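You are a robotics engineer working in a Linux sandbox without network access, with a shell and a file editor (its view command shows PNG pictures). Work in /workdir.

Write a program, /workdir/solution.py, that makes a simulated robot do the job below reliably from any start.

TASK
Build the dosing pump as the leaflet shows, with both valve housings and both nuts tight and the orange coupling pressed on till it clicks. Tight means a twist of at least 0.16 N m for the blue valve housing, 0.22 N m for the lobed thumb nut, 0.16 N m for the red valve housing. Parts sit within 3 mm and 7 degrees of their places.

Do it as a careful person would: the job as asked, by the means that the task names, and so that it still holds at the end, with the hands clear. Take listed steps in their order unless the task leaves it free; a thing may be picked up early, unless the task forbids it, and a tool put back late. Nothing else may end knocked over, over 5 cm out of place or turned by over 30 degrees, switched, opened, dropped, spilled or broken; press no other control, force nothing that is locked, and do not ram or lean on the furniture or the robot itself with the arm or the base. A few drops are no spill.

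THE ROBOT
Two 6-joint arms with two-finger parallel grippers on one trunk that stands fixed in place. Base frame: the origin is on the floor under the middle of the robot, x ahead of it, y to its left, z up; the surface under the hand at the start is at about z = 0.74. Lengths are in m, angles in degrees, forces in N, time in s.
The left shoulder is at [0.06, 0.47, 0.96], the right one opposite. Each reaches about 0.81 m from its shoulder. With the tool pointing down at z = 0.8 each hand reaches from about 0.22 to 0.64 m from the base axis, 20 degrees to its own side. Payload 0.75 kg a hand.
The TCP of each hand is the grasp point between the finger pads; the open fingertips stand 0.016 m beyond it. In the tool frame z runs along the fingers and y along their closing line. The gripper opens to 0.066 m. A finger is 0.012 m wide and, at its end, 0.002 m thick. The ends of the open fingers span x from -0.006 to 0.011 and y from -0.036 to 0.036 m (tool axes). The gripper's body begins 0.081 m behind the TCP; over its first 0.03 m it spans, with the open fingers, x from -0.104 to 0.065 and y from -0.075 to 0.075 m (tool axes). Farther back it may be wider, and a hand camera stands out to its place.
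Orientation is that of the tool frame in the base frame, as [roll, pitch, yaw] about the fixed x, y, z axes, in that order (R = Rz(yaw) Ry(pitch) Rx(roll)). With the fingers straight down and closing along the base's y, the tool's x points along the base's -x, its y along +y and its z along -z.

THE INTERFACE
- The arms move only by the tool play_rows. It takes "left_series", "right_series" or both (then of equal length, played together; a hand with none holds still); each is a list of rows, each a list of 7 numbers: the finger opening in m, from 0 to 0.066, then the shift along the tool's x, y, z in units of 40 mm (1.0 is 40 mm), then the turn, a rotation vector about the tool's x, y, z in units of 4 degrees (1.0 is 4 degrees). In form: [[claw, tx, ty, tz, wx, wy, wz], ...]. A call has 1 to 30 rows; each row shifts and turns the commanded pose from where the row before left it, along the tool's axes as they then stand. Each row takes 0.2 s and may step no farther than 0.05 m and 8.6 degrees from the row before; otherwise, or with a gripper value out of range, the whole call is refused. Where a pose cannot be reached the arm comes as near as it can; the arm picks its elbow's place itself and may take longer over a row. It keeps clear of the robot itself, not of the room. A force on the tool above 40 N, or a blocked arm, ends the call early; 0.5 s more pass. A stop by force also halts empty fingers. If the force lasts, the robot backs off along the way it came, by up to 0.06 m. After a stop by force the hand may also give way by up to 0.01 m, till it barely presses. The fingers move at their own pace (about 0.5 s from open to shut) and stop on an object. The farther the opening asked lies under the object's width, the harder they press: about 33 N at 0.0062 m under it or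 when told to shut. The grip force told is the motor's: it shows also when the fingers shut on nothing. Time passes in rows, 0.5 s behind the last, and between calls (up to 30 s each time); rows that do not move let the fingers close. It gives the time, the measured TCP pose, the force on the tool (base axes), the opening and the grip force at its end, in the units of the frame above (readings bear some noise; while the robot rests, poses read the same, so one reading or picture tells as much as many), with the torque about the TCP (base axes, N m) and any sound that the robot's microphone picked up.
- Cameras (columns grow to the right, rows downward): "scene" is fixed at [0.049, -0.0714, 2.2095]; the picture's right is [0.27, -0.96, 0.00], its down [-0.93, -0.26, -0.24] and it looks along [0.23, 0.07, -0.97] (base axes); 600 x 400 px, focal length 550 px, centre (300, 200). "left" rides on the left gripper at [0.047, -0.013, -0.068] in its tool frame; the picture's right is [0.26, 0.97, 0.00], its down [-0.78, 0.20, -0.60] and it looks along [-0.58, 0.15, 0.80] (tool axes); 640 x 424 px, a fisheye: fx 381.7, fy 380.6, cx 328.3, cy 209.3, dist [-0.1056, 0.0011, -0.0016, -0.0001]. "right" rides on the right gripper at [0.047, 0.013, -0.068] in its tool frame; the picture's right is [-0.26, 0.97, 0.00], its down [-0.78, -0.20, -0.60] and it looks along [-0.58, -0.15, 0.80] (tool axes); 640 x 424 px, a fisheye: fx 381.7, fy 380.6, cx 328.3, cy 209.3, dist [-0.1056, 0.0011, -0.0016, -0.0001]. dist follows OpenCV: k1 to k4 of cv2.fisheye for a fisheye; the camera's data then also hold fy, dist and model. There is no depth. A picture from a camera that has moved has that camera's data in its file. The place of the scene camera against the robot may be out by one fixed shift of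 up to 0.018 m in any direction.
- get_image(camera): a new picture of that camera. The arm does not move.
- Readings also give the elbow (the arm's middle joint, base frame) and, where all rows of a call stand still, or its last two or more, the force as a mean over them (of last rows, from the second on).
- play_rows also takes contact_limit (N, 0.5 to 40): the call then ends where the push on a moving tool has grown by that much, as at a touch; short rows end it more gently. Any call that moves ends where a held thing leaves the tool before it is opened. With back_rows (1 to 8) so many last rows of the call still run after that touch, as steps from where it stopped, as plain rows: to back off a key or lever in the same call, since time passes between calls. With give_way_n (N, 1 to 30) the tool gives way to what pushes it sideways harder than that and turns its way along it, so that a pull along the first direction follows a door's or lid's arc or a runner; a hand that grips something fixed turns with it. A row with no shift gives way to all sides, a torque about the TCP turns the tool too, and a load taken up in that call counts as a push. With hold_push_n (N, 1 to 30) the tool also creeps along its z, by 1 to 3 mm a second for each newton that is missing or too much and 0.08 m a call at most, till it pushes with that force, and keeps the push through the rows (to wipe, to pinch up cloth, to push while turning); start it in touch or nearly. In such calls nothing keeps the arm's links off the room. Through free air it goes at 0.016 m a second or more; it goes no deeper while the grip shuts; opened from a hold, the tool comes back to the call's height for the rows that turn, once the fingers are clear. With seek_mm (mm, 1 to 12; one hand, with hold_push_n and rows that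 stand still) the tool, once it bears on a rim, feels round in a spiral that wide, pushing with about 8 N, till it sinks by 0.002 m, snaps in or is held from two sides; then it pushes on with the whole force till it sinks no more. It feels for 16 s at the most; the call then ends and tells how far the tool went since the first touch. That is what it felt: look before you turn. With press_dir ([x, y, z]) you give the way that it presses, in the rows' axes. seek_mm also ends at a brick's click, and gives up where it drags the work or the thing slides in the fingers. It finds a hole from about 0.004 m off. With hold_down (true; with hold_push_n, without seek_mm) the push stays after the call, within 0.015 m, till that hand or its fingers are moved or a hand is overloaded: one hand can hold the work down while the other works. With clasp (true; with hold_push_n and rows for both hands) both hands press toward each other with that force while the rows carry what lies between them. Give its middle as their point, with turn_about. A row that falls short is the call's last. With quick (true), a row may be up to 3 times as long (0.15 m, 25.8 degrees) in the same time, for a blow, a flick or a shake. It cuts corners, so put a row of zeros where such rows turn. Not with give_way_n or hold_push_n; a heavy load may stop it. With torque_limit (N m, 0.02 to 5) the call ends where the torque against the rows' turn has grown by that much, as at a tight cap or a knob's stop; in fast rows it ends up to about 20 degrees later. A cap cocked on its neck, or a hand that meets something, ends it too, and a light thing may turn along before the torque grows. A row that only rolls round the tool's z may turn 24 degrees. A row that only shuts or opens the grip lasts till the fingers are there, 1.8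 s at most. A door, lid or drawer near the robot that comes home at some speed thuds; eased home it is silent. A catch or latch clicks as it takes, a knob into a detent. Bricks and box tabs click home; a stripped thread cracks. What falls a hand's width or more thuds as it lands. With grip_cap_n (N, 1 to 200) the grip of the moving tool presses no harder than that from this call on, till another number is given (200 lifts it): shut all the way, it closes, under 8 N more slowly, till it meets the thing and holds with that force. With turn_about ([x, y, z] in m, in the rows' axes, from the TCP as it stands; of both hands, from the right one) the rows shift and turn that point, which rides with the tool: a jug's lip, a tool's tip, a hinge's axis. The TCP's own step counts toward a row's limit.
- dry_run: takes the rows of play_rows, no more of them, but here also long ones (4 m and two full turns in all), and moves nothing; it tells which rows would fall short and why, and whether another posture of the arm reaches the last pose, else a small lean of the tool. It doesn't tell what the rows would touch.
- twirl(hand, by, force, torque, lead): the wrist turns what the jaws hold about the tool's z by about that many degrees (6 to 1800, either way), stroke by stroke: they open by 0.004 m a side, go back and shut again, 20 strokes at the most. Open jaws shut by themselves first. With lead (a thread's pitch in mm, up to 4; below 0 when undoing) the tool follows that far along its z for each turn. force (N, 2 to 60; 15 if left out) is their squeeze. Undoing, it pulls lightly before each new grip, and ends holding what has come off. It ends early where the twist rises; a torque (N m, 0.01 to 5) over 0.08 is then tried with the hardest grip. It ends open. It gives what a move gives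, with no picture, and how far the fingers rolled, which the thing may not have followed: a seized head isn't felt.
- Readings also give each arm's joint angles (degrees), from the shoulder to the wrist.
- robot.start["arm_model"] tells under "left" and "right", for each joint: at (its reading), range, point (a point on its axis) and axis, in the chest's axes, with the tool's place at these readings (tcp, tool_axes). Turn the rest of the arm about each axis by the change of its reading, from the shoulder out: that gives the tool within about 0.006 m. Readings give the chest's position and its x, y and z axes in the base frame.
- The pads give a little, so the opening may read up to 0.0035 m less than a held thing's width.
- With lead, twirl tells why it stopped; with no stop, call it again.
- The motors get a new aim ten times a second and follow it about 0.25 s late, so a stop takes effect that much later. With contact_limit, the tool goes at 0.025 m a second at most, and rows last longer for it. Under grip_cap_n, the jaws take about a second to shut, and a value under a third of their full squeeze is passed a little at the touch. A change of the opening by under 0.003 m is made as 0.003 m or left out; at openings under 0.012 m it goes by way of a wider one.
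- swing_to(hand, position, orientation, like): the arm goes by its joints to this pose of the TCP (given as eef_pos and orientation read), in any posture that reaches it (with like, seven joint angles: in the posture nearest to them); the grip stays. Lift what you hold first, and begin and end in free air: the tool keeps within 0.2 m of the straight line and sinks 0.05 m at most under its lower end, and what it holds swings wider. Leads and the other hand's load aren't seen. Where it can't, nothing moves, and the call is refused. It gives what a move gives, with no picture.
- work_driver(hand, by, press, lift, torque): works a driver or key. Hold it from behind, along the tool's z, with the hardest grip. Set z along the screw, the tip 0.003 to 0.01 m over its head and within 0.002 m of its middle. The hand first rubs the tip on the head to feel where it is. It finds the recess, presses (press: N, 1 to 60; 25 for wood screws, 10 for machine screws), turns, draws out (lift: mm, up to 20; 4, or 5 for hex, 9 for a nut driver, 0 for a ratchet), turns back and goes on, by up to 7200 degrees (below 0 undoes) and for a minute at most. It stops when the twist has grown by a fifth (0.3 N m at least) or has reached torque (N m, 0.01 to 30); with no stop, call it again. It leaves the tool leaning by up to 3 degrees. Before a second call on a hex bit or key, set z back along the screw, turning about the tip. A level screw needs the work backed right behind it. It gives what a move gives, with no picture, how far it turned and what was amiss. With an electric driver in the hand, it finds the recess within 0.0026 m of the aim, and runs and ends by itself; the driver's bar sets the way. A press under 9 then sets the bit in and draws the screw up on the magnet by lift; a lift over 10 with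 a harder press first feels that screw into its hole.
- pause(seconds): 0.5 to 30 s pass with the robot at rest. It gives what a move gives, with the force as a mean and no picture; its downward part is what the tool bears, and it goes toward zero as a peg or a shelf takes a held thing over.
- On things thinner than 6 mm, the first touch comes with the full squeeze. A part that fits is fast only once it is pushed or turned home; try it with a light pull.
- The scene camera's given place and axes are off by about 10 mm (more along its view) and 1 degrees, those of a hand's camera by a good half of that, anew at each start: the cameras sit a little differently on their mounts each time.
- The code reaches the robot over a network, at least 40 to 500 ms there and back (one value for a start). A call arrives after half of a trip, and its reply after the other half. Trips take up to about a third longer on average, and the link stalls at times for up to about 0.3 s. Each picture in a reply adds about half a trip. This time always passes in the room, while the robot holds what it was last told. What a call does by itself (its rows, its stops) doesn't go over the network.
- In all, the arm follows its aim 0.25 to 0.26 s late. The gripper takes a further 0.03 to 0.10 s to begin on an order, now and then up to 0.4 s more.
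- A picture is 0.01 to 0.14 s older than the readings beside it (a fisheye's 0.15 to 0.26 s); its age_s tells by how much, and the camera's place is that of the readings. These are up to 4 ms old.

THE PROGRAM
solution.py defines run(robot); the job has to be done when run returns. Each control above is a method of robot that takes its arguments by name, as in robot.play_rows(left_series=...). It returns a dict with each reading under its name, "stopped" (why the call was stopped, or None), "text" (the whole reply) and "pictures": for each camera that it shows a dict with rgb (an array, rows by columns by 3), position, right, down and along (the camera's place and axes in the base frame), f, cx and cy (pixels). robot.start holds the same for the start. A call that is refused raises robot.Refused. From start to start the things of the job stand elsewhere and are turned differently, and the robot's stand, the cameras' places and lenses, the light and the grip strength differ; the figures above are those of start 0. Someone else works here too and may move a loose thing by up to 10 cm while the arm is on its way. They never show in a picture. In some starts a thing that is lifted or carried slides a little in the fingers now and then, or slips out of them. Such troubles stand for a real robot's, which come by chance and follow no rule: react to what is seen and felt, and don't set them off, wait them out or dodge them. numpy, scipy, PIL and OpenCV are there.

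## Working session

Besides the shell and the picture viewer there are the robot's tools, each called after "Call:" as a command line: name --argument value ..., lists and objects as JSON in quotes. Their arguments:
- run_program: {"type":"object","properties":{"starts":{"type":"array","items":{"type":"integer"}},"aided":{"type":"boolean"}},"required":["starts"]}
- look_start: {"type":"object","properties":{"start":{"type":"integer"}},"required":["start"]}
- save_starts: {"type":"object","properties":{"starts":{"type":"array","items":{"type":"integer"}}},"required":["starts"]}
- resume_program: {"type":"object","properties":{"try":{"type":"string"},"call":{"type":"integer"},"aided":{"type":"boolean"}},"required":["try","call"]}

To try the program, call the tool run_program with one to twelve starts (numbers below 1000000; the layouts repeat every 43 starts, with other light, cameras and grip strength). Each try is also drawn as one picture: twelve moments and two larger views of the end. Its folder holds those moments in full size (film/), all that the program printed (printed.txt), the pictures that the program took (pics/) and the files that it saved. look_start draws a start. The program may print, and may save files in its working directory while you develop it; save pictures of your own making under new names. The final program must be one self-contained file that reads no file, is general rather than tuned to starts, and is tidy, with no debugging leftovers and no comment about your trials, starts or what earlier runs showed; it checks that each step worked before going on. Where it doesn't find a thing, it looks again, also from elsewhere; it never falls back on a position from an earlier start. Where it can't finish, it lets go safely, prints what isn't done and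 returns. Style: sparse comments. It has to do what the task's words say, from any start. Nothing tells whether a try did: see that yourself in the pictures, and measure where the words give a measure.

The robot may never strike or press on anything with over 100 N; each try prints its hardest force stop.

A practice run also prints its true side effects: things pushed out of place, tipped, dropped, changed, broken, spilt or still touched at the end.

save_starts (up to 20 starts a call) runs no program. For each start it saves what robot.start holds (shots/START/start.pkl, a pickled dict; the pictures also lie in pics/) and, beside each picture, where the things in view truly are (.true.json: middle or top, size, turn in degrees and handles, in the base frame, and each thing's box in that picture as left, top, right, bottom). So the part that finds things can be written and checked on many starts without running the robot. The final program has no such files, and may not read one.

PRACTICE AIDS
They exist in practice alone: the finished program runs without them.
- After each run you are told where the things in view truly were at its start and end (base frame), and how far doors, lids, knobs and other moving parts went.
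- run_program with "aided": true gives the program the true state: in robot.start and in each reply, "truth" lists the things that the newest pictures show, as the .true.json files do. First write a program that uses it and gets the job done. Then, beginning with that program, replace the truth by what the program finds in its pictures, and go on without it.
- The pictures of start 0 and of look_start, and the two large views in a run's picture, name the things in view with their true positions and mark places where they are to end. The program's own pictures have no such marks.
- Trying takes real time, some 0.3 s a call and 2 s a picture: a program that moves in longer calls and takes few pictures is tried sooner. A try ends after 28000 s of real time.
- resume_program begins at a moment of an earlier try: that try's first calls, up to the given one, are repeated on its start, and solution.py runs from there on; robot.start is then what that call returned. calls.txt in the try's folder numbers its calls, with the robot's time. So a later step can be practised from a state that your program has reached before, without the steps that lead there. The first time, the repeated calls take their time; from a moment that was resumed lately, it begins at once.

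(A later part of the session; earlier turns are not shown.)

```bash
cd /workdir; cat src/e_find.py src/f_room.py src/g_plan.py
```

```text
# ---------------------------------------------------------------- finding things

# kind: how many there are, their colour
STOCK = {'cage': (2, 'teal'), 'coupling': (1, 'orange'), 'sleeve': (1, 'yellow'), 'spacer': (2, 'yellow'),
         'nut': (2, 'dark'), 'seal': (1, 'blue'), 'blue': (1, 'blue'), 'red': (1, 'red'), 'base': (1, 'pale'),
         'yoke': (1, 'pale'), 'gland': (1, 'pale'), 'piston': (1, 'pale'), 'barrel': (1, 'pale'),
         'seat': (2, 'pale'), 'ball': (2, 'pale')}
NAMES = {kind: kind + ' housing' * (kind in ('blue', 'red')) for kind in STOCK}
LANDMARKS = ('cage', 'coupling', 'sleeve', 'spacer', 'nut', 'seal', 'gland', 'seat')
FLAT = np.array([15, 15, 0.01, 1e-4, 1e-4, 0.3])


def standing(p, yaw=0.0):
    return frame((p[0], p[1], TABLE), rot_z(yaw))


def lying(kind, p, yaw):
    shape, axes = SHAPES[kind], rot_z(yaw) @ rot_y(np.pi / 2)
    return frame(np.array([p[0], p[1], TABLE + shape.radius]) - axes[:, 2] * shape.prisms[0].z1 / 2, axes)


class Patch:
    """How well a thing's silhouette agrees with the colours of one picture."""

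    def __init__(self, view, body):
        self.share, self.score, self.weight, self.clear = 0.0, 0.0, 0.0, 0.0
        uv = view.project(apply(body.pose, body.shape.corners))
        if not view.within(view.project(body.middle), -30):
            return
        band = int(np.clip(4 / view.scale(body.middle), 3, 12))
        origin = np.int32(uv.min(0)) - band - 2
        size = np.int32(uv.max(0)) + band + 3 - origin
        shape = np.zeros(size[::-1], np.uint8)
        prisms = body.shape.prisms[:1] if body.kind in ('red', 'base') else body.shape.prisms
        for prism in prisms:
            view.paint(shape, apply(body.pose, prism.corners), origin, bent=len(prism.poly) == 4)
        if body.kind == 'seal':
            holes = [np.zeros_like(shape) for _ in range(2)]
            for hole, z in zip(holes, (1, body.shape.height - 1)):
                view.paint(hole, apply(body.pose, body.shape.marks[0] * [1, 1, 0] + z * UP), origin)
            shape &= 1 - (holes[0] & holes[1])
        around = cv2.dilate(shape, cv2.getStructuringElement(cv2.MORPH_ELLIPSE, (2 * band + 1,) * 2)) > shape
        open_, own, mat = (crop(m, origin, size) for m in
                           (~view.hidden, view.colour[STOCK[body.kind][1]], view.colour['mat']))
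        inside, around = (shape > 0) & open_, around & open_
        if inside.sum() < 15 or around.sum() < 15:
            return
        self.share, self.clear = inside.sum() / shape.sum(), mat[around].mean()
        self.score = (own[inside].mean() + 1 - mat[inside].mean()) / 2 - own[around].mean() - 0.3 * (1 - self.clear)
        self.weight = self.share ** 2 / view.scale(body.middle) if self.share > 0.4 else 0.0


def crop(mask, origin, size):
    out = np.zeros(size[::-1], bool)
    low, high = np.maximum(origin, 0), np.minimum(origin + size, mask.shape[::-1])
    if (high > low).all():
        out[low[1] - origin[1]:high[1] - origin[1], low[0] - origin[0]:high[0] - origin[0]] = \
            mask[low[1]:high[1], low[0]:high[0]]
    return out


def agreement(views, body):
    """The silhouette's score over the pictures, minding most those in which nothing is in the way."""
    patches = [Patch(view, body) for view in views]
    weight = np.array([p.weight * (0.15 + p.clear) for p in patches])
    return weight @ [p.score for p in patches] / (weight.sum() + 0.05)


def climb(views, body, steps):
    """Slides and turns the thing on the bench to where its silhouette agrees best."""
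    views = sorted(views, key=lambda view: -Patch(view, body).weight)[:5]
    moves = [np.eye(6)[0], np.eye(6)[1]]
    if body.kind in ('base', 'yoke', 'red'):
        moves.append(np.eye(6)[5] / body.shape.radius)
    best = agreement(views, body)
    for step in steps:
        for _ in range(8):
            before = best
            for move in moves:
                for sign in (1, -1):
                    middle = frame(body.middle)
                    trial = Body(body.kind, nudged(middle, sign * step * move) @ inv(middle) @ body.pose)
                    score = agreement(views, trial)
                    if score > best:
                        best, body.pose = score, trial.pose
                        break
            if best == before:
                break
    return best


def guesses(view, kind):
    """Places where a patch of the picture might be a thing of this kind, with their scores."""
    shape = SHAPES[kind]
    mask = cv2.morphologyEx(np.uint8(view.colour[STOCK[kind][1]] & ~view.hidden), cv2.MORPH_CLOSE, np.ones((3, 3)))
    out = []
    for contour in cv2.findContours(mask, cv2.RETR_LIST, cv2.CHAIN_APPROX_NONE)[0]:
        moments = cv2.moments(contour)
        if moments['m00'] < 25 or cv2.contourArea(contour, True) > 0:
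            continue
        z = TABLE + {'base': 20, 'red': 21, 'piston': 40}.get(kind, shape.height / 2)
        p = view.ground(np.array([moments['m10'], moments['m01']]) / moments['m00'], z)
        area = moments['m00'] * view.scale(p) ** 2 / shape.area
        if not (120 < p[0] < 850 and abs(p[1]) < 750 and 0.3 < area < 3):
            continue
        rim = view.ground(contour[:, 0], z)[:, :2]
        if kind in ('base', 'yoke'):
            centre, sides, angle = cv2.minAreaRect(np.float32(rim))
            yaw = wrap(2 * (angle * DEG + (sides[0] > sides[1]) * np.pi / 2)) / 2
            poses = [standing(centre, yaw)]
        elif kind == 'red':
            poses = [standing(p)] + [lying(kind, p, yaw * DEG) for yaw in range(0, 180, 15)]
        elif kind == 'piston':
            foot = view.ground(contour[:, 0], TABLE)
            near = foot[length(foot - view.eye).argmin()]
            poses = [standing(near + shape.radius * unit((near - view.eye) * [1, 1, 0]))]
        else:
            poses = [standing(p)]
        body = max((Body(kind, pose) for pose in poses), key=lambda b: Patch(view, b).score)
        patch = Patch(view, body)
        if patch.score > 0.15 and patch.clear > 0.3:
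            out.append((patch, body))
    return out


def apart(a, b):
    """Whether two things on the bench leave each other room."""
    for one, other in ((a, b), (b, a)):
        prism = one.shape.prisms[0]
        p = apply(inv(one.pose), other.middle)
        if lean(one.pose) < 0.5 and (prism.normal @ p[:2] - prism.offset).max() < 8:
            return False
    return length((a.middle - b.middle)[:2]) > 20


def search(views, kinds, known=()):
    """The things of these kinds that the pictures show, best first."""
    found = []
    for kind in kinds:
        tried = []
        for patch, body in sorted((g for view in views for g in guesses(view, kind)), key=lambda g: -g[0].score):
            if len(tried) > 12 or any(length(body.middle - p) < 6 for p in tried):
                continue
            tried.append(body.middle)
            if all(apart(body, other) for other in known) and agreement(views, body) > 0.1:
                climb(views, body, (8, 3, 1) if kind in ('base', 'yoke', 'piston') else (2, 1))
                tried.append(body.middle)
                found.append((agreement(views, body), body))
    chosen = []
    for score, body in sorted(found, key=lambda f: -f[0]):
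        body.score = score
        others = list(known) + chosen
        if (score > 0.3 and sum(b.kind == body.kind for b in others) < STOCK[body.kind][0]
                and all(apart(body, other) for other in others)):
            chosen.append(body)
    return chosen


# ---------------------------------------------------------------- calibration

def landmarks(views):
    """Things seen in several pictures, each with its edges there; needs no calibration."""
    groups = []
    seen = [(patch.score, view, body) for view in views for kind in LANDMARKS for patch, body in guesses(view, kind)
            if patch.score > 0.55 and patch.share > 0.9]
    taken = []
    for _, view, body in sorted(seen, key=lambda s: -s[0]):
        if any(view is v and not apart(body, b) for v, b in taken):
            continue
        taken.append((view, body))
        sight = fit([view], body, FLAT)[0]
        for first, sights in groups:
            if first.kind == body.kind and length(first.middle - body.middle) < 35:
                sights.append(sight)
                break
        else:
            groups.append((body, [sight]))
    return [group for group in groups if len(group[1]) > 1]


def adjust(arms, groups, widths):
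    """Finds the arms' errors and the things' places that agree best with the edges seen."""
    views = list({id(s.view): s.view for _, sights in groups for s in sights}.values())
    for width in widths:
        size = 18 * len(arms) + 6 * len(groups) + 6 * len(views)
        prior = np.r_[np.tile(ARM_DOUBT, len(arms)), np.tile(FLAT * [9, 9, 1, 1, 1, 1], len(groups)),
                      np.tile(spread(0.25, 0.06), len(views))] ** -2
        H, b = np.diag(prior), np.zeros(size)
        b[:18 * len(arms)] = -np.concatenate([arm.error for arm in arms]) * prior[:18 * len(arms)]
        slopes = [view.arm.camera_slopes(view) for view in views]
        for k, (body, sights) in enumerate(groups):
            for sight in sights:
                sight.reweigh(body.pose, width)
                dH, db = sight.equations(body.pose)
                v, a = views.index(sight.view), arms.index(sight.view.arm)
                lever = -np.eye(6)
                lever[:3, 3:] = cross(np.eye(3), sight.view.eye - body.pose[:3, 3]).T
                J = np.hstack([lever @ slopes[v], np.eye(6), lever])
                at = np.r_[18 * a + np.arange(18), 18 * len(arms) + 6 * k + np.arange(6),
                           size - 6 * len(views) + 6 * v + np.arange(6)]
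                trust = 2 / np.sqrt(len(sight.P) / 8 + 1)
                H[np.ix_(at, at)] += trust * J.T @ dH @ J
                b[at] += trust * J.T @ db
        x = np.linalg.solve(H, b)
        for a, arm in enumerate(arms):
            arm.error = arm.error + x[18 * a:18 * a + 18]
        for k, (body, _) in enumerate(groups):
            body.pose = nudged(body.pose, x[18 * len(arms) + 6 * k:][:6])
        for view in views:
            view.locate()


# ---------------------------------------------------------------- room for the hand

CELL, CORNER, CELLS = 2.0, np.array([60.0, -780.0]), (430, 780)
PLATFORM = np.array([176.0, 0, 832.0])
MARGINS = (1, 3, 5, 8, 12, 18)


def block(xs, ys, zs, step=6.0):
    grid = np.meshgrid(*[np.linspace(a, b, int((b - a) / step) + 2) for a, b in (xs, ys, zs)])
    P = np.stack(grid, -1).reshape(-1, 3)
    return P[((P == P.min(0)) | (P == P.max(0))).any(1)]


HAND_POINTS = np.vstack([block((-37, 30), (-75, 75), (-111, -81)), block((-104, -37), (-20, 20), (-111, -86)),
                         block((30, 65), (-25, 25), (-105, -70)), block((-42, 42), (-45, 45), (-220, -111), 9)])
FINGER_POINTS = np.vstack([(piece[:4] + (piece[4:8] - piece[:4]) * t).T @ [(1 - a) * (1 - b), (1 - a) * b, a * (1 - b), a * b]
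                           for piece in (FINGER[0], FINGER[1][[0, 1, 2, 3, 8, 9, 10, 11]], FINGER[1][8:])
                           for t in np.linspace(0, 1, 13)
                           for a in np.linspace(0, 1, 7) for b in np.linspace(0, 1, 3)])


def hand_points(opening):
    return np.vstack([HAND_POINTS, on_finger(FINGER_POINTS, 1, opening), on_finger(FINGER_POINTS, -1, opening)])


def cell(P):
    i = ((P[..., :2] - CORNER) / CELL + 0.5).astype(int)
    return np.clip(i[..., 0], 0, CELLS[0] - 1), np.clip(i[..., 1], 0, CELLS[1] - 1)


def disc(radius):
    return cv2.getStructuringElement(cv2.MORPH_ELLIPSE, (2 * int(round(radius / CELL)) + 1,) * 2)


def stamp(heights, body):
    for prism in body.shape.prisms:
        P = apply(body.pose, prism.corners)
        mask = np.zeros(CELLS, np.uint8)
        cv2.fillConvexPoly(mask, cv2.convexHull(np.int32((P[:, :2] - CORNER)[:, ::-1] / CELL * 8)), 1, shift=3)
        heights[mask > 0] = np.maximum(heights[mask > 0], P[:, 2].max())


def bare_mat(views):
    P = np.dstack([*(np.mgrid[:CELLS[0], :CELLS[1]] * CELL + CORNER[:, None, None]), np.full(CELLS, TABLE)])
    seen, bare = np.zeros(CELLS), np.zeros(CELLS)
    for view in views:
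        uv = view.project(P)
        clear = view.within(uv) & ~view.pick(view.hidden, uv)
        seen += clear
        bare += clear & view.pick(view.colour['mat'], uv)
    return (bare > 0) & (bare >= 0.2 * seen)


def clutter(mat, bodies):
    """Heights for what covers the mat besides the parts: low for small things, a steep wall for large ones."""
    parts = np.zeros(CELLS, np.float32)
    for body in bodies:
        stamp(parts, body)
    on_bench = np.maximum.accumulate(cv2.morphologyEx(np.uint8(mat), cv2.MORPH_OPEN, disc(8)), 0) > 0
    covered = np.uint8(on_bench & ~mat & (cv2.dilate(parts, disc(8)) == 0))
    wall = cv2.distanceTransform(cv2.morphologyEx(covered, cv2.MORPH_OPEN, disc(30)), cv2.DIST_L2, 5) * CELL
    ground = np.float32(TABLE + np.minimum(4 * wall, 260) + 6 * cv2.morphologyEx(covered, cv2.MORPH_OPEN, disc(4)))
    ground[:cell(PLATFORM)[0]] = PLATFORM[2]
    return ground


class Room:
    """A height map of all that stands on the bench, widened by each of the margins."""

    def __init__(self, ground, bodies):
        heights = ground.copy()
        for body in bodies:
            stamp(heights, body)
        self.maps = [cv2.dilate(heights, disc(margin)) for margin in MARGINS]

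    def clearance(self, T, points):
        """The widest margin that the hand keeps; close to the fingertips less is asked for underneath."""
        P = apply(T, points)
        at, leeway = cell(P), 0.25 * (16 - points[:, 2])
        kept = 0
        for margin, heights in zip(MARGINS, self.maps):
            if (P[:, 2] - heights[at] < np.minimum(margin, leeway)).any():
                break
            kept = margin
        return kept

    def passable(self, arm, path, points):
        for a, b in zip(path, path[1:]):
            for q in np.linspace(a, b, int(abs(b - a).max() / (1.5 * DEG)) + 2):
                P = apply(arm.true_at(q), points)
                if (P[:, 2] < self.maps[-2][cell(P)] + 14).any():
                    return False
        return True

    def rising(self, arm, T, points):
        """Joint readings straight above T, step by step, as long as they can be reached."""
        out = []
        for h in range(20, 260, 20):
            q = arm.solve(shifted(T, h * UP))
            if q is None:
                break
            out.append(q)
        return out

    def route(self, arm, goal, points):
        """Joint readings that lead up, across and down onto the goal."""
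        end = arm.solve(goal)
        if end is None:
            raise Trouble('a place is out of reach')
        up, down = ([q] + self.rising(arm, T, points) for q, T in ((arm.joints, arm.pose), (end, goal)))
        home, choices = arm.home(), []
        for i in range(len(up)):
            for j in range(len(down)):
                if self.passable(arm, [up[i]] * 2, points) and self.passable(arm, [down[j]] * 2, points):
                    choices.append((i, j))
        for pull in (0, 0.25, 0.5, 1):
            for i, j in sorted(choices, key=lambda c: sum(c) + 0.1 * abs(c[0] - c[1]))[::2]:
                drawn = [q + pull * (home - q) * [0, 1, 1, 0, 0, 0] for q in (up[i], down[j])] if pull else []
                path = up[1:i + 1][::-2][::-1] + drawn + down[j:0:-2] + [end]
                if self.passable(arm, [up[i], *drawn, down[j]], points):
                    if arm.allows(path):
                        return path
                    break
        raise Trouble('no free way for the hand')


# ---------------------------------------------------------------- planning

SCREWED = ('blue', 'red', 'nut')
TILTS = np.array([0, 8, 15, 22, 29, 36, 43]) * DEG
AZIMUTHS = np.arange(-180, 180, 12) * DEG
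# kind: width where it is gripped, height of the pads above its foot, squeeze in N
GRIPS = {'seat': (24.4, 13.5, 25), 'ball': (16, 9, 12), 'cage': (24.2, 15, 16), 'blue': (41.5, 33, 25),
         'red': (41.5, 33, 25), 'seal': (45, 0, 15), 'barrel': (43, 58, 18), 'piston': (11.7, 102, 30),
         'gland': (23.6, 25, 25), 'yoke': (42.4, 0, 30), 'spacer': (20.2, 0, 22), 'nut': (31, 18, 25),
         'sleeve': (22, 12, 20), 'coupling': (22, 11, 33)}


def is_lying(body):
    return lean(body.pose) > 1


def pad(body):
    """The tool's point that goes on the thing's axis; for what is screwed it lies on the wrist's axis."""
    return np.array([0.5 if body.kind in SCREWED and not is_lying(body) else 4.0, 0, 12])


def grasp_pose(body, azimuth, tilt):
    axes, height = pointing(azimuth, tilt), GRIPS[body.kind][1]
    p = apply(body.pose, height * UP)
    tip = max((axes @ (pad(body) - corner))[2] for corner in ((10, 0, 16), (-1, 0, 16)))
    p[2] = max(p[2] - 3 * is_lying(body), TABLE + 2 + tip)
    return frame(p - axes @ pad(body), axes)


def grasps(body):
    """Ways to take the thing, in groups that hold it alike."""
    if body.kind == 'yoke' or is_lying(body):
        along = heading(body.pose[:, 2 if is_lying(body) else 1])
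        tilts = np.r_[TILTS, -TILTS[1:], 50 * DEG, -50 * DEG] if is_lying(body) else np.r_[TILTS, -TILTS[1:4]]
        return [[(along + turn, tilt)] for turn in (0, np.pi) for tilt in tilts]
    if body.kind == 'nut':
        around = heading(body.pose[:, 0]) + np.arange(18, 360, 36) * DEG
        return [[(a, tilt) for a in around] for tilt in TILTS]
    return [[(a, tilt) for a in AZIMUTHS] for tilt in TILTS]


def pose_cost(arm, T, room, points, rise):
    """How awkward it is to come down onto T from so far above."""
    low, high = arm.solve(T), arm.solve(shifted(T, rise * UP))
    if low is None or high is None:
        return np.inf
    kept = room.clearance(T, points)
    if kept < 3:
        return np.inf
    both = np.array([low, high]) / DEG
    tight = (np.maximum(45 - both[:, 2].min(), 0) / 12) ** 2 + (np.maximum(28 - both[:, 4].min(), 0) / 9) ** 2
    tight += (np.maximum(both[:, 4].max() - 108, 0) / 9) ** 2 + (np.maximum(abs(both[0, 5]) - 130, 0) / 25) ** 2
    return 22 / kept + tight + (abs(both[:, 3]).max() / 55) ** 2 + abs(both[0, 5]) / 250


class Move:
    """One arm takes a thing at the tool's pose take and sets it down at the thing's pose goal."""

    def __init__(self, cost, body, arm, way, goal):
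        self.cost, self.body, self.arm, self.way, self.goal = cost, body, arm, way, goal


class Site:
    """Where a thing goes: its pose, how far above that it is clear of all, and the turn it gets there."""

    def __init__(self, pose, lift, room, sweep=0):
        self.pose, self.lift, self.room, self.sweep = pose, lift, room, sweep

    def costs(self, arm, kind, grasp, spins):
        """The cost of each way round of setting down a thing that sits in the tool at grasp."""
        points = hand_points(GRIPS[kind][0] + 8)
        goals = [self.pose @ frame(R=rot_z(spin)) for spin in spins]
        costs = np.array([pose_cost(arm, goal @ inv(grasp), self.room, points, self.lift + 22) for goal in goals])
        return goals, np.max([np.roll(costs, k) for k in range(self.sweep + 1)], 0)


def moves(arms, body, room, site, limit=np.inf):
    """The ways to bring a thing to the site in one go, best first."""
    found, points = [], hand_points(min(GRIPS[body.kind][0] + 20, OPEN))
    spins = (0, np.pi) if body.kind == 'yoke' else AZIMUTHS
    for arm in arms:
        for group in grasps(body):
            costs = [pose_cost(arm, grasp_pose(body, *way), room, points, hover(body)) for way in group]
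            way = group[np.argmin(costs)]
            if min(costs) < limit:
                goals, there = site.costs(arm, body.kind, inv(grasp_pose(body, *way)) @ body.pose, spins)
                cost = min(costs) + 1.5 * there.min() + (way[1] / (28 * DEG)) ** 2
                if cost < limit:
                    found.append(Move(cost, body, arm, way, goals[there.argmin()]))
    return sorted(found, key=lambda move: move.cost)


def hover(body):
    """How far above the grasp the fingertips are well clear of the thing."""
    return 45 if is_lying(body) else body.shape.height - max(GRIPS[body.kind][1], 6) + 26


def free_spots(room, body, toward):
    """Open places on the bench that suit both the arm near the thing and the way on toward a point."""
    space = cv2.distanceTransform(np.uint8(room.maps[0] < TABLE + 1), cv2.DIST_L2, 5) * CELL - body.shape.radius
    P = np.mgrid[230:640:8, -420:421:8].reshape(2, -1).T.astype(float)
    P = P[space[cell(P)] > 16]
    cost = 60 / np.minimum(space[cell(P)], 60) + length(P - toward[:2]) / 400
    for p in (body.middle, toward):
        cost += (np.maximum(length(P - [60, np.copysign(470, p[1])]) - 470, 0) / 70) ** 2
    spots = []
    for p in P[np.argsort(cost)]:
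        if all(length(p - other) > 60 for other in spots):
            spots.append(p)
            yield p


def relays(arms, body, room, site):
    """Moves to an open place from which the thing can be taken on, each with the cost of both legs."""
    for _, p in zip(range(4), free_spots(room, body, site.pose[:3, 3])):
        for yaw in np.arange(0, 180, 45 if body.kind == 'yoke' else 180) * DEG:
            for second in moves(arms, Body(body.kind, standing(p, yaw)), room, site)[:1]:
                for first in moves(arms, body, room, Site(standing(p, yaw), 0, room))[:1]:
                    first.cost = 5 + first.cost / 2 + second.cost
                    yield first


def stroke(arm, body, tilt, room):
    """The azimuths, in screwing order, over which the hand can turn the thing at this tilt."""
    points = hand_points(GRIPS[body.kind][0] + 9)
    around = heading(body.middle - arm.shoulder) + np.arange(120, -121, -5) * DEG
    costs = np.array([pose_cost(arm, grasp_pose(body, a, tilt), room, points, hover(body)) for a in around])
    runs, count = ndimage.label(costs < 12)
    return max((around[runs == k + 1] for k in range(count)), key=len, default=[])


def best_stroke(arms, body, room):
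    found = [(arm, tilt, stroke(arm, body, tilt, room)) for arm in arms for tilt in TILTS]
    arm, tilt, around = max(found, key=lambda f: min(len(f[2]), 30) / (1 + (f[1] / (22 * DEG)) ** 2))
    if len(around) < 5:
        raise Trouble(f'no room to turn the {NAMES[body.kind]}')
    return arm, tilt, around
```

```bash
cd /workdir; cat src/h_job.py; cat dev/wrap.py dev/exp6.py dev/m.py dev/build.sh dev/lg.sh dev/mont.py dev/offline.py
```

```text
# ---------------------------------------------------------------- the job

def note(*a):
    pass


def snap(*a):
    pass


# In the leaflet's order. kind: its places along the base, and the height of its foot when it is set in,
# where the close fit begins, and where it clears all that is below.
PORTS, RODS = (PORT_Y, -PORT_Y), (ROD_Y, -ROD_Y)
STEPS = {'seat': (PORTS, 33, PORT_TOP, PORT_TOP), 'ball': (PORTS, 51, 49.5, 54), 'cage': (PORTS, 49.3, 53.5, 65),
         'blue': ((PORT_Y,), 35, PORT_TOP, 73), 'red': ((-PORT_Y,), 35, PORT_TOP, 73),
         'seal': ((0,), DECK, BOSS_TOP, BOSS_TOP), 'barrel': ((0,), 34.5, BOSS_TOP, BOSS_TOP),
         'piston': ((0,), BOSS_TOP, 109, 109), 'gland': ((0,), 101.5, 173, 173), 'yoke': ((0,), 117, ROD_TOP, 173),
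         'spacer': (RODS, 127, ROD_TOP, ROD_TOP), 'nut': (RODS, 143, ROD_TOP, ROD_TOP),
         'sleeve': ((0,), 135.5, 173, 173), 'coupling': ((0,), 166, 173, 173)}


class Job:
    def __init__(self, robot):
        self.robot = robot
        self.arms = [Arm(robot, name) for name in ('left', 'right')]
        self.loose, self.fitted, self.base = [], [], None
        self.ground = np.full(CELLS, TABLE, np.float32)

    @property
    def bodies(self):
        return self.loose + self.fitted + [self.base]

    def room(self, *without):
        return Room(self.ground, [b for b in self.bodies if b not in without])

    def survey(self):
        views = []
        for arm in self.arms:
            arm.drive([arm.home()])
        for arm in self.arms:
            for T in arm.survey_poses():
                arm.drive([arm.solve(T)], rest=3)
                views.append(arm.look())
            arm.drive([arm.home()])
        adjust(self.arms, landmarks(views), (40, 20, 10, 6, 4, 2, 1.5))
        for arm in self.arms:
            arm.calibrated = True
        for reaches in ((6, 4), (3, 2)):
            for view in views:
                view.settle()
            found = search(views, list(STOCK))
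            for reach in reaches:
                groups = [(b, [Sight.of(v, b, reach, found) for v in views if v.within(v.project(b.middle), -60)])
                          for b in found if b.kind not in ('red', 'ball', 'nut')]
                adjust(self.arms, [(b, [s for s in sights if len(s.P) > 8]) for b, sights in groups], (reach, reach / 2))
        self.mat = bare_mat(views)
        self.ground = clutter(self.mat, found)
        self.base = next(b for b in found if b.kind == 'base')
        self.loose = [b for b in found if b is not self.base]
        for body in self.loose:
            self.refine(views, body)

    def refine(self, views, body):
        """Fits a thing on the bench to its edges; tells how well they agree."""
        views = sorted(views, key=lambda view: -Patch(view, body).weight)[:4]

        def support(pose):
            return np.mean([Sight.of(v, Body(body.kind, pose), 2.5, self.around(body)).support(pose) for v in views])

        if body.kind == 'nut':
            body.pose = max((body.pose @ frame(R=rot_z(a * DEG)) for a in range(0, 72, 6)), key=support)
        if is_lying(body):
            def barb(pose):
                p = apply(pose, np.linspace(54, 66, 7)[:, None] * UP)
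                return np.mean([1 - v.pick(v.colour['mat'], v.project(p)).mean() for v in views])
            other = lying(body.kind, apply(body.pose, 25 * UP), heading(-body.pose[:, 2]))
            body.pose = max((body.pose, other), key=barb)
        doubt = FLAT * [0.4, 0.4, 1, 1, 1, 1 if body.kind in ('nut', 'yoke', 'red') else 1e-3]
        fit(views, body, doubt, self.around(body), (8, 4, 2.5))
        return support(body.pose)

    def around(self, body):
        return [b for b in self.bodies if b is not body]

    def go(self, arm, T):
        """Travels to the tool pose T through free air."""
        for other in self.arms:
            if other is not arm and abs(other.joints - other.home()).max() > 5 * DEG:
                self.travel(other, other.true_at(other.home()))
        self.travel(arm, T)

    def travel(self, arm, T):
        points = hand_points(arm.opening)
        if arm.held:
            points = np.vstack([points, apply(arm.grasp, arm.held.shape.corners)])
        if not arm.drive(self.room(arm.held).route(arm, T, points), rest=1):
            raise Trouble('the arm was stopped on its way')

    def pick(self, move):
        body, arm = move.body, move.arm
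        width, _, squeeze = GRIPS[body.kind]
        arm.asked = min(width + 20, OPEN)
        self.go(arm, shifted(grasp_pose(body, *move.way), hover(body) * UP))
        for within in (1.2, 0.8):
            view, was = arm.look(), body.pose
            support = self.refine([view], body)
            score = Patch(view, body).score
            note('  look', body.kind, 'support %.2f' % support, 'patch %.2f' % score, gap(was, body.pose)[:2].round(1))
            if support < 0.15 and score < 0.15:
                snap('gone', view, self.bodies)
                self.loose.remove(body)
                raise Trouble(f'the {NAMES[body.kind]} is no longer there')
            arm.approach(grasp_pose(body, *move.way), pad(body), within)
            note('  approach', len(arm.trace), arm.trace[-1]); arm.trace = []
        arm.grip(width - 2 if body.kind == 'seal' else 0, grip_cap_n=squeeze)
        view, was = arm.look(), body.pose
        support = self.refine([view], body)
        arm.held, arm.grasp = body, inv(view.tool) @ body.pose
        note('  shut %.1f' % arm.opening, arm.reply[arm.name + '_gripper_force'], 'support %.2f' % support, gap(was, body.pose)[:2].round(1), apply(arm.grasp, [0, 0, GRIPS[body.kind][1]]).round(1))
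        snap('shut', view, self.bodies)
        arm.rise(25)
        self.check_hold(arm)

    def check_hold(self, arm):
        """Finds how the held thing sits in the fingers now."""
        view, body = arm.look(), arm.held
        if arm.opening < GRIPS[body.kind][0] - 8:
            snap('lost', view, self.bodies)
            arm.held = None
            self.loose.remove(body)
            raise Trouble(f'the {NAMES[body.kind]} slipped out')
        was, found = view.tool @ arm.grasp, []
        hinge = frame(apply(view.tool, pad(body)), rot_z(arm.azimuth))
        for drop, tip, slid in [(0, 0, False)] + [(drop, tip, True) for drop in (0, 3, -3, 6) for tip in (0, -6, 6)]:
            start = nudged(hinge, np.r_[-drop * UP, tip * DEG * hinge[:3, 1]]) @ inv(hinge) @ was
            probe = Body(body.kind, start)
            doubt = np.array([0.4, 0.3, 3, 0.004, 0.08, 0.004] if slid else [0.2, 0.3, 0.4, 0.003, 0.01, 0.003])
            sight = fit([view], probe, doubt, self.around(body), (7, 4, 2.5), hinge)[0]
            found.append((sight.support(probe.pose) + 0.15 * (not slid), probe.pose))
            if found[0][0] > 0.75:
                break
        support, body.pose = max(found, key=lambda f: f[0])
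        d = gap(arm.grasp, inv(view.tool) @ body.pose)
        note('  hold %.1f' % arm.opening, 'support %.2f -> %.2f' % (found[0][0] - 0.15, support - 0.15 * (support == found[0][0])), d[:3].round(1), (d[3:] / DEG).round(1))
        arm.grasp = inv(view.tool) @ body.pose
        return view

    def let_go(self, arm, pose):
        body, arm.held = arm.held, None
        body.pose = pose
        arm.grip(GRIPS[body.kind][0] + 9)
        return body

    def set_down(self, arm, goal):
        self.go(arm, shifted(goal, 25 * UP) @ inv(arm.grasp))
        self.check_hold(arm)
        arm.approach(shifted(goal, UP) @ inv(arm.grasp), arm.grasp[:3, 3], 2.5); arm.trace = []
        arm.press(1, rows=2)
        pose = arm.pose @ arm.grasp
        note('  touch', where(self, arm, goal))
        body = self.let_go(arm, standing(pose[:3, 3], heading(pose[:, 0])))
        arm.rise(hover(body))
        view = arm.look()
        note('  set down support %.2f' % self.refine([view], body))
        snap('relay', view, self.bodies)

    def fetch(self, kind, places):
        """Picks up a thing of this kind, handing it across the bench if need be; tells the move and its place."""
        _, home, _, clear = STEPS[kind]
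        for _ in range(4):
            room = self.room()
            sites = [Site(self.spot(y, home), clear - home, room, 4 * (kind in SCREWED)) for y in places]
            stock = [b for b in self.loose if b.kind == kind]
            if not stock:
                raise Trouble(f'no {NAMES[kind]} is to be seen')
            direct = [[None if is_lying(b) else next(iter(moves(self.arms, b, self.room(b), site, 40)), None)
                       for site in sites] for b in stock]
            cost = np.array([[min(move.cost, 25) if move else 25 for move in row] for row in direct])
            i, j = min(zip(*linear_sum_assignment(cost)), key=lambda pair: cost[pair])
            body, move = stock[i], direct[i][j]
            choices = [move] if move else []
            if cost[i, j] > 14:
                choices += relays(self.arms, body, self.room(body), sites[j])
            if not choices:
                raise Trouble(f'no way to bring the {NAMES[kind]} to its place')
            m = best = min(choices, key=lambda m: m.cost)
            note('MOVE' if best is move else 'RELAY', kind, m.arm.name, 'cost %.1f' % m.cost, np.array(m.way) / DEG, 'at', m.body.middle.round(), 'to', m.goal[:3, 3].round())
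            self.pick(best)
            if best is move:
                return move, places[j]
            self.set_down(best.arm, best.goal)
        raise Trouble(f'the {NAMES[kind]} could not be handed across')

    def insert(self, arm, goal):
        """Lowers the held thing into its place; tells how it sits on the base."""
        kind = arm.held.kind
        _, home, entry, clear = STEPS[kind]
        place, top = inv(self.base.pose) @ goal, clear + 16
        self.go(arm, shifted(goal, (top - home) * UP) @ inv(arm.grasp))
        for attempt in range(4):
            view = self.check_hold(arm)
            self.locate(view)
            snap(kind, view, self.bodies)
            goal = self.base.pose @ place
            for z in sorted({clear, entry}, reverse=True):
                if z < top:
                    ok = arm.approach(shifted(goal, (z - home + 2) * UP) @ inv(arm.grasp), arm.grasp[:3, 3], 0.45 if z == entry else 0.9)
                    note('  approach', ok, len(arm.trace), where(self, arm, goal)); arm.trace = []
            if kind == 'seal':
                ok = arm.approach(shifted(goal, 1.5 * UP) @ inv(arm.grasp), arm.grasp[:3, 3], 1.0)
                note('  approach', ok, len(arm.trace), where(self, arm, goal)); arm.trace = []
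                snap('in', self.check_hold(arm), self.bodies)
            if kind in ('ball', 'seal') or self.lower(arm, goal, np.clip((entry - home) / 3, 1.2, 2.5)):
                return place
            arm.rise(10)
            top = (arm.pose @ arm.grasp)[2, 3] - TABLE + 4
        raise Trouble(f'the {NAMES[kind]} does not go in')

    def lower(self, arm, goal, tolerance):
        """Pushes lightly down, and feels for the way in where the thing bears on a rim."""
        def left():
            return (arm.pose @ arm.grasp)[2, 3] - goal[2, 3]

        seeks = 0
        while left() > tolerance:
            before = left()
            arm.press(3, rows=int(np.clip(before / 3 + 2, 4, 12)))
            note('  press', where(self, arm, goal))
            if before - left() < 3 and left() > tolerance:
                if seeks == 2:
                    return False
                arm.press(4, seek_mm=3)
                note('  seek', where(self, arm, goal))
                seeks += 1
                tolerance = 2.8
            if left() <= tolerance:
                view = self.check_hold(arm)
                snap('in', view, self.bodies)
        return True

    def gauge(self, view, body):
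        """How far above its place a fitted thing shows, and how well its edges agree there."""
        found = []
        for rise in (0, 2, -2, 4, 6, 8, 11, 14):
            probe = Body(body.kind, shifted(body.pose, rise * UP))
            sight = fit([view], probe, np.array([0.5, 0.5, 1.5, 0.002, 0.002, 0.1]), self.around(body), (6, 4, 2.5))[0]
            found.append((sight.support(probe.pose) - 0.004 * rise, probe.pose))
        support, pose = max(found, key=lambda f: f[0])
        note('  gauge', body.kind, 'support %.2f' % support, gap(body.pose, pose)[:3].round(1), 'z %.1f' % (pose[2, 3] - self.base.pose[2, 3]))
        return pose[2, 3] - body.pose[2, 3], support

    def screw(self, arm, body):
        """Turns the thing, which the hand holds on its thread, stroke by stroke until it is tight."""
        width, twist = GRIPS[body.kind][0], 0.5
        tilt, near = arm.tilt, False
        around = stroke(arm, body, tilt, self.room(body))
        for count in range(90):
            if len(around):
                start = arm.azimuth
                if not near:
                    push = dict(hold_push_n=3, press_dir=arm.down()) if count == 0 else {}
                    done = arm.swing(body.middle, min(wrap(around[-1] - start), -0.1) if abs(around[0] - around[-1]) < 3 else -((start - around[-1]) % (2 * np.pi)), rest=2, torque_limit=0.25, **push)
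                    near = not done or arm.moment[2] > 0.22
                    note('  stroke %.0f' % (wrap(arm.azimuth - start) / DEG), arm.force, arm.moment, '%.1f' % arm.opening)
                if near:
                    arm.grip(0, grip_cap_n=200)
                    peak = 0
                    while wrap(arm.azimuth - around[-1]) > 3 * DEG:
                        arm.swing(body.middle, -5 * DEG, rest=2)
                        note('  tighten %.1f' % (wrap(arm.azimuth - start) / DEG), arm.force, arm.moment, '%.1f' % arm.opening)
                        peak = max(peak, arm.moment[2])
                        if peak > twist:
                            arm.grip(width + 9)
                            return arm
                    near = peak > 0.22
            arm.grip(width + 9)
            if count == 0:
                arm.rise(hover(body))
                arm, tilt, around = best_stroke(self.arms, body, self.room(body))
                note('  strokes', arm.name, tilt / DEG, np.array(around)[[0, -1]] / DEG)
                arm.asked = width + 9
                self.go(arm, shifted(grasp_pose(body, around[0], tilt), hover(body) * UP))
            else:
                arm.swing(body.middle, (around[0] - arm.azimuth + 0.3) % (2 * np.pi) - 0.3)
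            view = arm.look()
            self.locate(view)
            rise, support = self.gauge(view, body)
            if support > 0.5:
                body.pose = shifted(body.pose, np.clip(rise, -2, 2) * UP)
            snap('tw', view, self.bodies)
            arm.approach(grasp_pose(body, around[0], tilt), pad(body), 1.4); note('  approach', len(arm.trace), arm.trace[-1]); arm.trace = []
            arm.grip(0, grip_cap_n=GRIPS[body.kind][2])
        raise Trouble(f'the {NAMES[body.kind]} does not get tight')

    def click(self, arm):
        for force in (12, 20, 30):
            arm.press(force, rows=8)
            note('  click', force, where(self, arm, self.spot(0, 161)))
            if 'click' in arm.reply['text']:
                return True

    def install(self, kind, places):
        move, y = self.fetch(kind, places)
        arm = move.arm
        place = self.insert(arm, move.goal)
        body = arm.held
        self.loose.remove(body)
        self.fitted.append(body)
        if kind == 'coupling':
            self.click(arm)
        if kind in SCREWED:
            arm.held, body.pose = None, self.base.pose @ place
            arm = self.screw(arm, body)
        else:
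            self.let_go(arm, self.base.pose @ place)
        arm.rise(hover(body))
        view = arm.look()
        self.locate(view)
        self.gauge(view, body)
        snap('done', view, self.bodies)
        return y

    def move_base(self, pose):
        for body in self.fitted:
            body.pose = pose @ inv(self.base.pose) @ body.pose
        self.base.pose = pose

    def locate(self, view):
        """Follows the base, which may slide; tells how well its edges agree."""
        last = standing(self.base.pose[:3, 3], heading(self.base.pose[:, 0]))
        others, best = self.around(self.base), (-1, None)
        for x, y, yaw in [(0, 0, 0)] + [(x, y, yaw) for x in (0, -7, 7) for y in (0, -7, 7) for yaw in (0, -4, 4)]:
            probe = Body('base', nudged(last, np.array([x, y, 0, 0, 0, yaw * DEG])))
            sight = fit([view], probe, np.array([4, 4, 0.5, 0.002, 0.002, 0.04]), others, (12, 6, 3, 2))[0]
            best = max(best, (sight.support(probe.pose), probe.pose), key=lambda b: b[0])
            if best[0] > 0.55:
                break
        note('  base support %.2f n %d' % (best[0], len(sight.P)), gap(self.base.pose, best[1])[:3].round(1), 'yaw %.1f' % (heading(best[1][:, 0]) / DEG))
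        self.move_base(best[1])
        return best[0]

    def spot(self, y, z):
        return self.base.pose @ frame((0, y, z))


import pickle,os,json,time
np.set_printoptions(precision=2,suppress=True,linewidth=200)
LOG=open('log.txt','w')
class Proxy:
    def __init__(s,r,n=0): s.r=r; s.n=n; s.start=r.start; s.Refused=r.Refused; s.t=0; s.truth=None
    def __getattr__(s,k):
        f=getattr(s.r,k)
        def g(**kw):
            s.n+=1; out=f(**kw); s.t=out.get('t',s.t); s.truth=out.get('truth',s.truth)
            if k!='dry_run':
                odd=[l[:230] for l in out['text'].split('\n') if l and not l.startswith(('left_','right_','t:','chest','truth','left joints','right joints','stops so far')) and k!='get_image']
                if odd: note('    >>',k,{a:b for a,b in kw.items() if 'series' not in a},' | '.join(odd))
            return out
        return g
PX=None
def note(*a): print(f'{PX.n:4d}',*a,file=LOG,flush=True)
def checkpoint(job,name):
    job.robot=None
    for a in job.arms: a.robot=None; a.reply={k:v for k,v in a.reply.items() if k!='pictures'}
    st=lambda b:(b.kind,b.pose)
    pickle.dump(dict(n=PX.n,job={k:v for k,v in job.__dict__.items() if k not in('arms','loose','fitted','base')},loose=[st(b) for b in job.loose],fitted=[st(b) for b in job.fitted],base=st(job.base),
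        arms=[{**a.__dict__,'held':job.loose.index(a.held) if a.held else None} for a in job.arms]),open(f'ck_{name}.pkl','wb'))
    job.robot=PX
    for a in job.arms: a.robot=PX
    note('CHECKPOINT',name,'t',PX.t)
def restore(robot,path):
    global PX
    d=pickle.load(open(path,'rb')); PX=Proxy(robot,d['n']); job=Job.__new__(Job); job.__dict__.update(d['job']); job.robot=PX
    job.loose=[Body(*b) for b in d['loose']]; job.fitted=[Body(*b) for b in d['fitted']]; job.base=Body(*d['base']); job.arms=[]
    for s in d['arms']:
        a=Arm.__new__(Arm); a.__dict__.update(s); a.robot=PX; a.held=None if s['held'] is None else job.loose[s['held']]; job.arms.append(a)
    return job
def fresh(robot):
    global PX
    PX=Proxy(robot); return Job(PX)
def where(job,arm,goal):
    g=gap(goal,arm.pose@arm.grasp); return f'off {g[:3].round(1)} tilt {(g[3:]/DEG).round(1)} F {arm.force} t {PX.t}'
def draw(view,bodies):
    im=view.rgb.copy()
    for b in bodies:
        P,_=b.shape.outline(apply(inv(b.pose),view.eye),5*view.scale(b.middle)); P=apply(b.pose,P); P=P[view.shows(P,[x for x in bodies if x is not b])]
        for u in view.project(P): cv2.circle(im,tuple(np.int32(np.round(u))),0,(255,0,255),-1)
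    return im
def snap(name,view,bodies): cv2.imwrite(f'o_{PX.n:04d}_{name}.jpg',draw(view,bodies)[::-1,::-1,::-1],[cv2.IMWRITE_JPEG_QUALITY,92])
def cheat(job,kind):
    arm=job.arms[0]
    for a in job.arms:
        if a.held is None: a.rise(60)
    views=[]
    for a in job.arms:
        job.travel(a,a.true_at(a.home()))
    for a in job.arms:
        for T in list(a.survey_poses())[1:8]:
            a.drive([a.solve(shifted(T,20*UP)) if a.solve(shifted(T,20*UP)) is not None else a.solve(T)],rest=3); views.append(a.look())
        a.drive([a.home()])
    new=search(views,[kind],job.bodies); note('refound',[(b.kind,b.middle.round()) for b in new])
    for b in new: job.loose.append(b); job.refine(views,b)
def build(job,kinds):
    for kind in kinds:
        places=[y for y in STEPS[kind][0] if not any(b.kind==kind and abs((inv(job.base.pose)@b.pose)[1,3]-y)<10 for b in job.fitted)]
        fails=0
        while places:
            try: places.remove(job.install(kind,places))
            except Trouble as e:
                note('TROUBLE',e); print(kind,e); fails+=1
                if fails>2 or 'no longer' not in str(e) or any(a.held for a in job.arms): return
                cheat(job,kind)
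        checkpoint(job,kind)
def run(robot):
    job=restore(robot,'/workdir/runs/022_start0/ck_red.pkl')
    build(job,list(STEPS)[5:])
#!/bin/bash
# usage: build.sh [extra files...]
cd /workdir; cat src/*.py "$@" > /tmp/built.py && python3 -m py_compile /tmp/built.py && cp /tmp/built.py solution.py && cat src/*.py > dev/sol.py
#!/bin/bash
sed -e 's/.press_dir.: \[[^]]*\]//' -e 's/the commanded pose is now the measured one/REBASED/' -e 's/the \(left\|right\) tool went since the first touch/went/' -e 's/it sank and bears again, or is held from two sides/SANK/' -e 's/stopped in row \([0-9]*\) ([a-z]* hand)/stop\1/' -e 's/play_rows //' /workdir/runs/$1/log.txt | cut -c1-${2:-260}
import sys,glob
from PIL import Image, ImageDraw
def mont(files,out,cols=3,scale=1.0,rot=False):
    ims=[Image.open(f).convert('RGB') for f in files]
    if rot: ims=[i.rotate(180) for i in ims]
    ims=[i.resize((int(i.width*scale),int(i.height*scale)),Image.LANCZOS) for i in ims]
    w=max(i.width for i in ims);h=max(i.height for i in ims)
    W=Image.new('RGB',(w*cols,h*((len(ims)+cols-1)//cols)))
    for k,(m,f) in enumerate(zip(ims,files)):
        ImageDraw.Draw(m).text((3,3),f.split('/')[-1],fill=(255,255,0))
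        W.paste(m,(k%cols*w,k//cols*h))
    W.save(out)
if __name__=='__main__':
    mont(sys.argv[4:],'/tmp/a.png',int(sys.argv[1]),float(sys.argv[2]),sys.argv[3]=='r')
from fake import *
import json,glob
def job_from(path):
    d=pickle.load(open(path,'rb')); job=Job.__new__(Job); job.__dict__.update(d['job'])
    job.loose=[Body(*b) for b in d['loose']]; job.fitted=[Body(*b) for b in d['fitted']]; job.base=Body(*d['base']); job.arms=[]
    for s in d['arms']:
        a=Arm.__new__(Arm); a.__dict__.update(s); a.held=None if s['held'] is None else job.loose[s['held']]; job.arms.append(a)
    return job
def view_from(job,png,opening):
    pic=json.load(open(png[:-4]+'.json')); pic['rgb']=cv2.imread(png)[...,::-1].copy(); arm=job.arms['right' in png.split('/')[-1]]
    arm.read=camera_frame(pic)@inv(arm.mount); arm.joints=arm.motor_joints(arm.read); arm.opening=opening
    return View(arm,pic)
```

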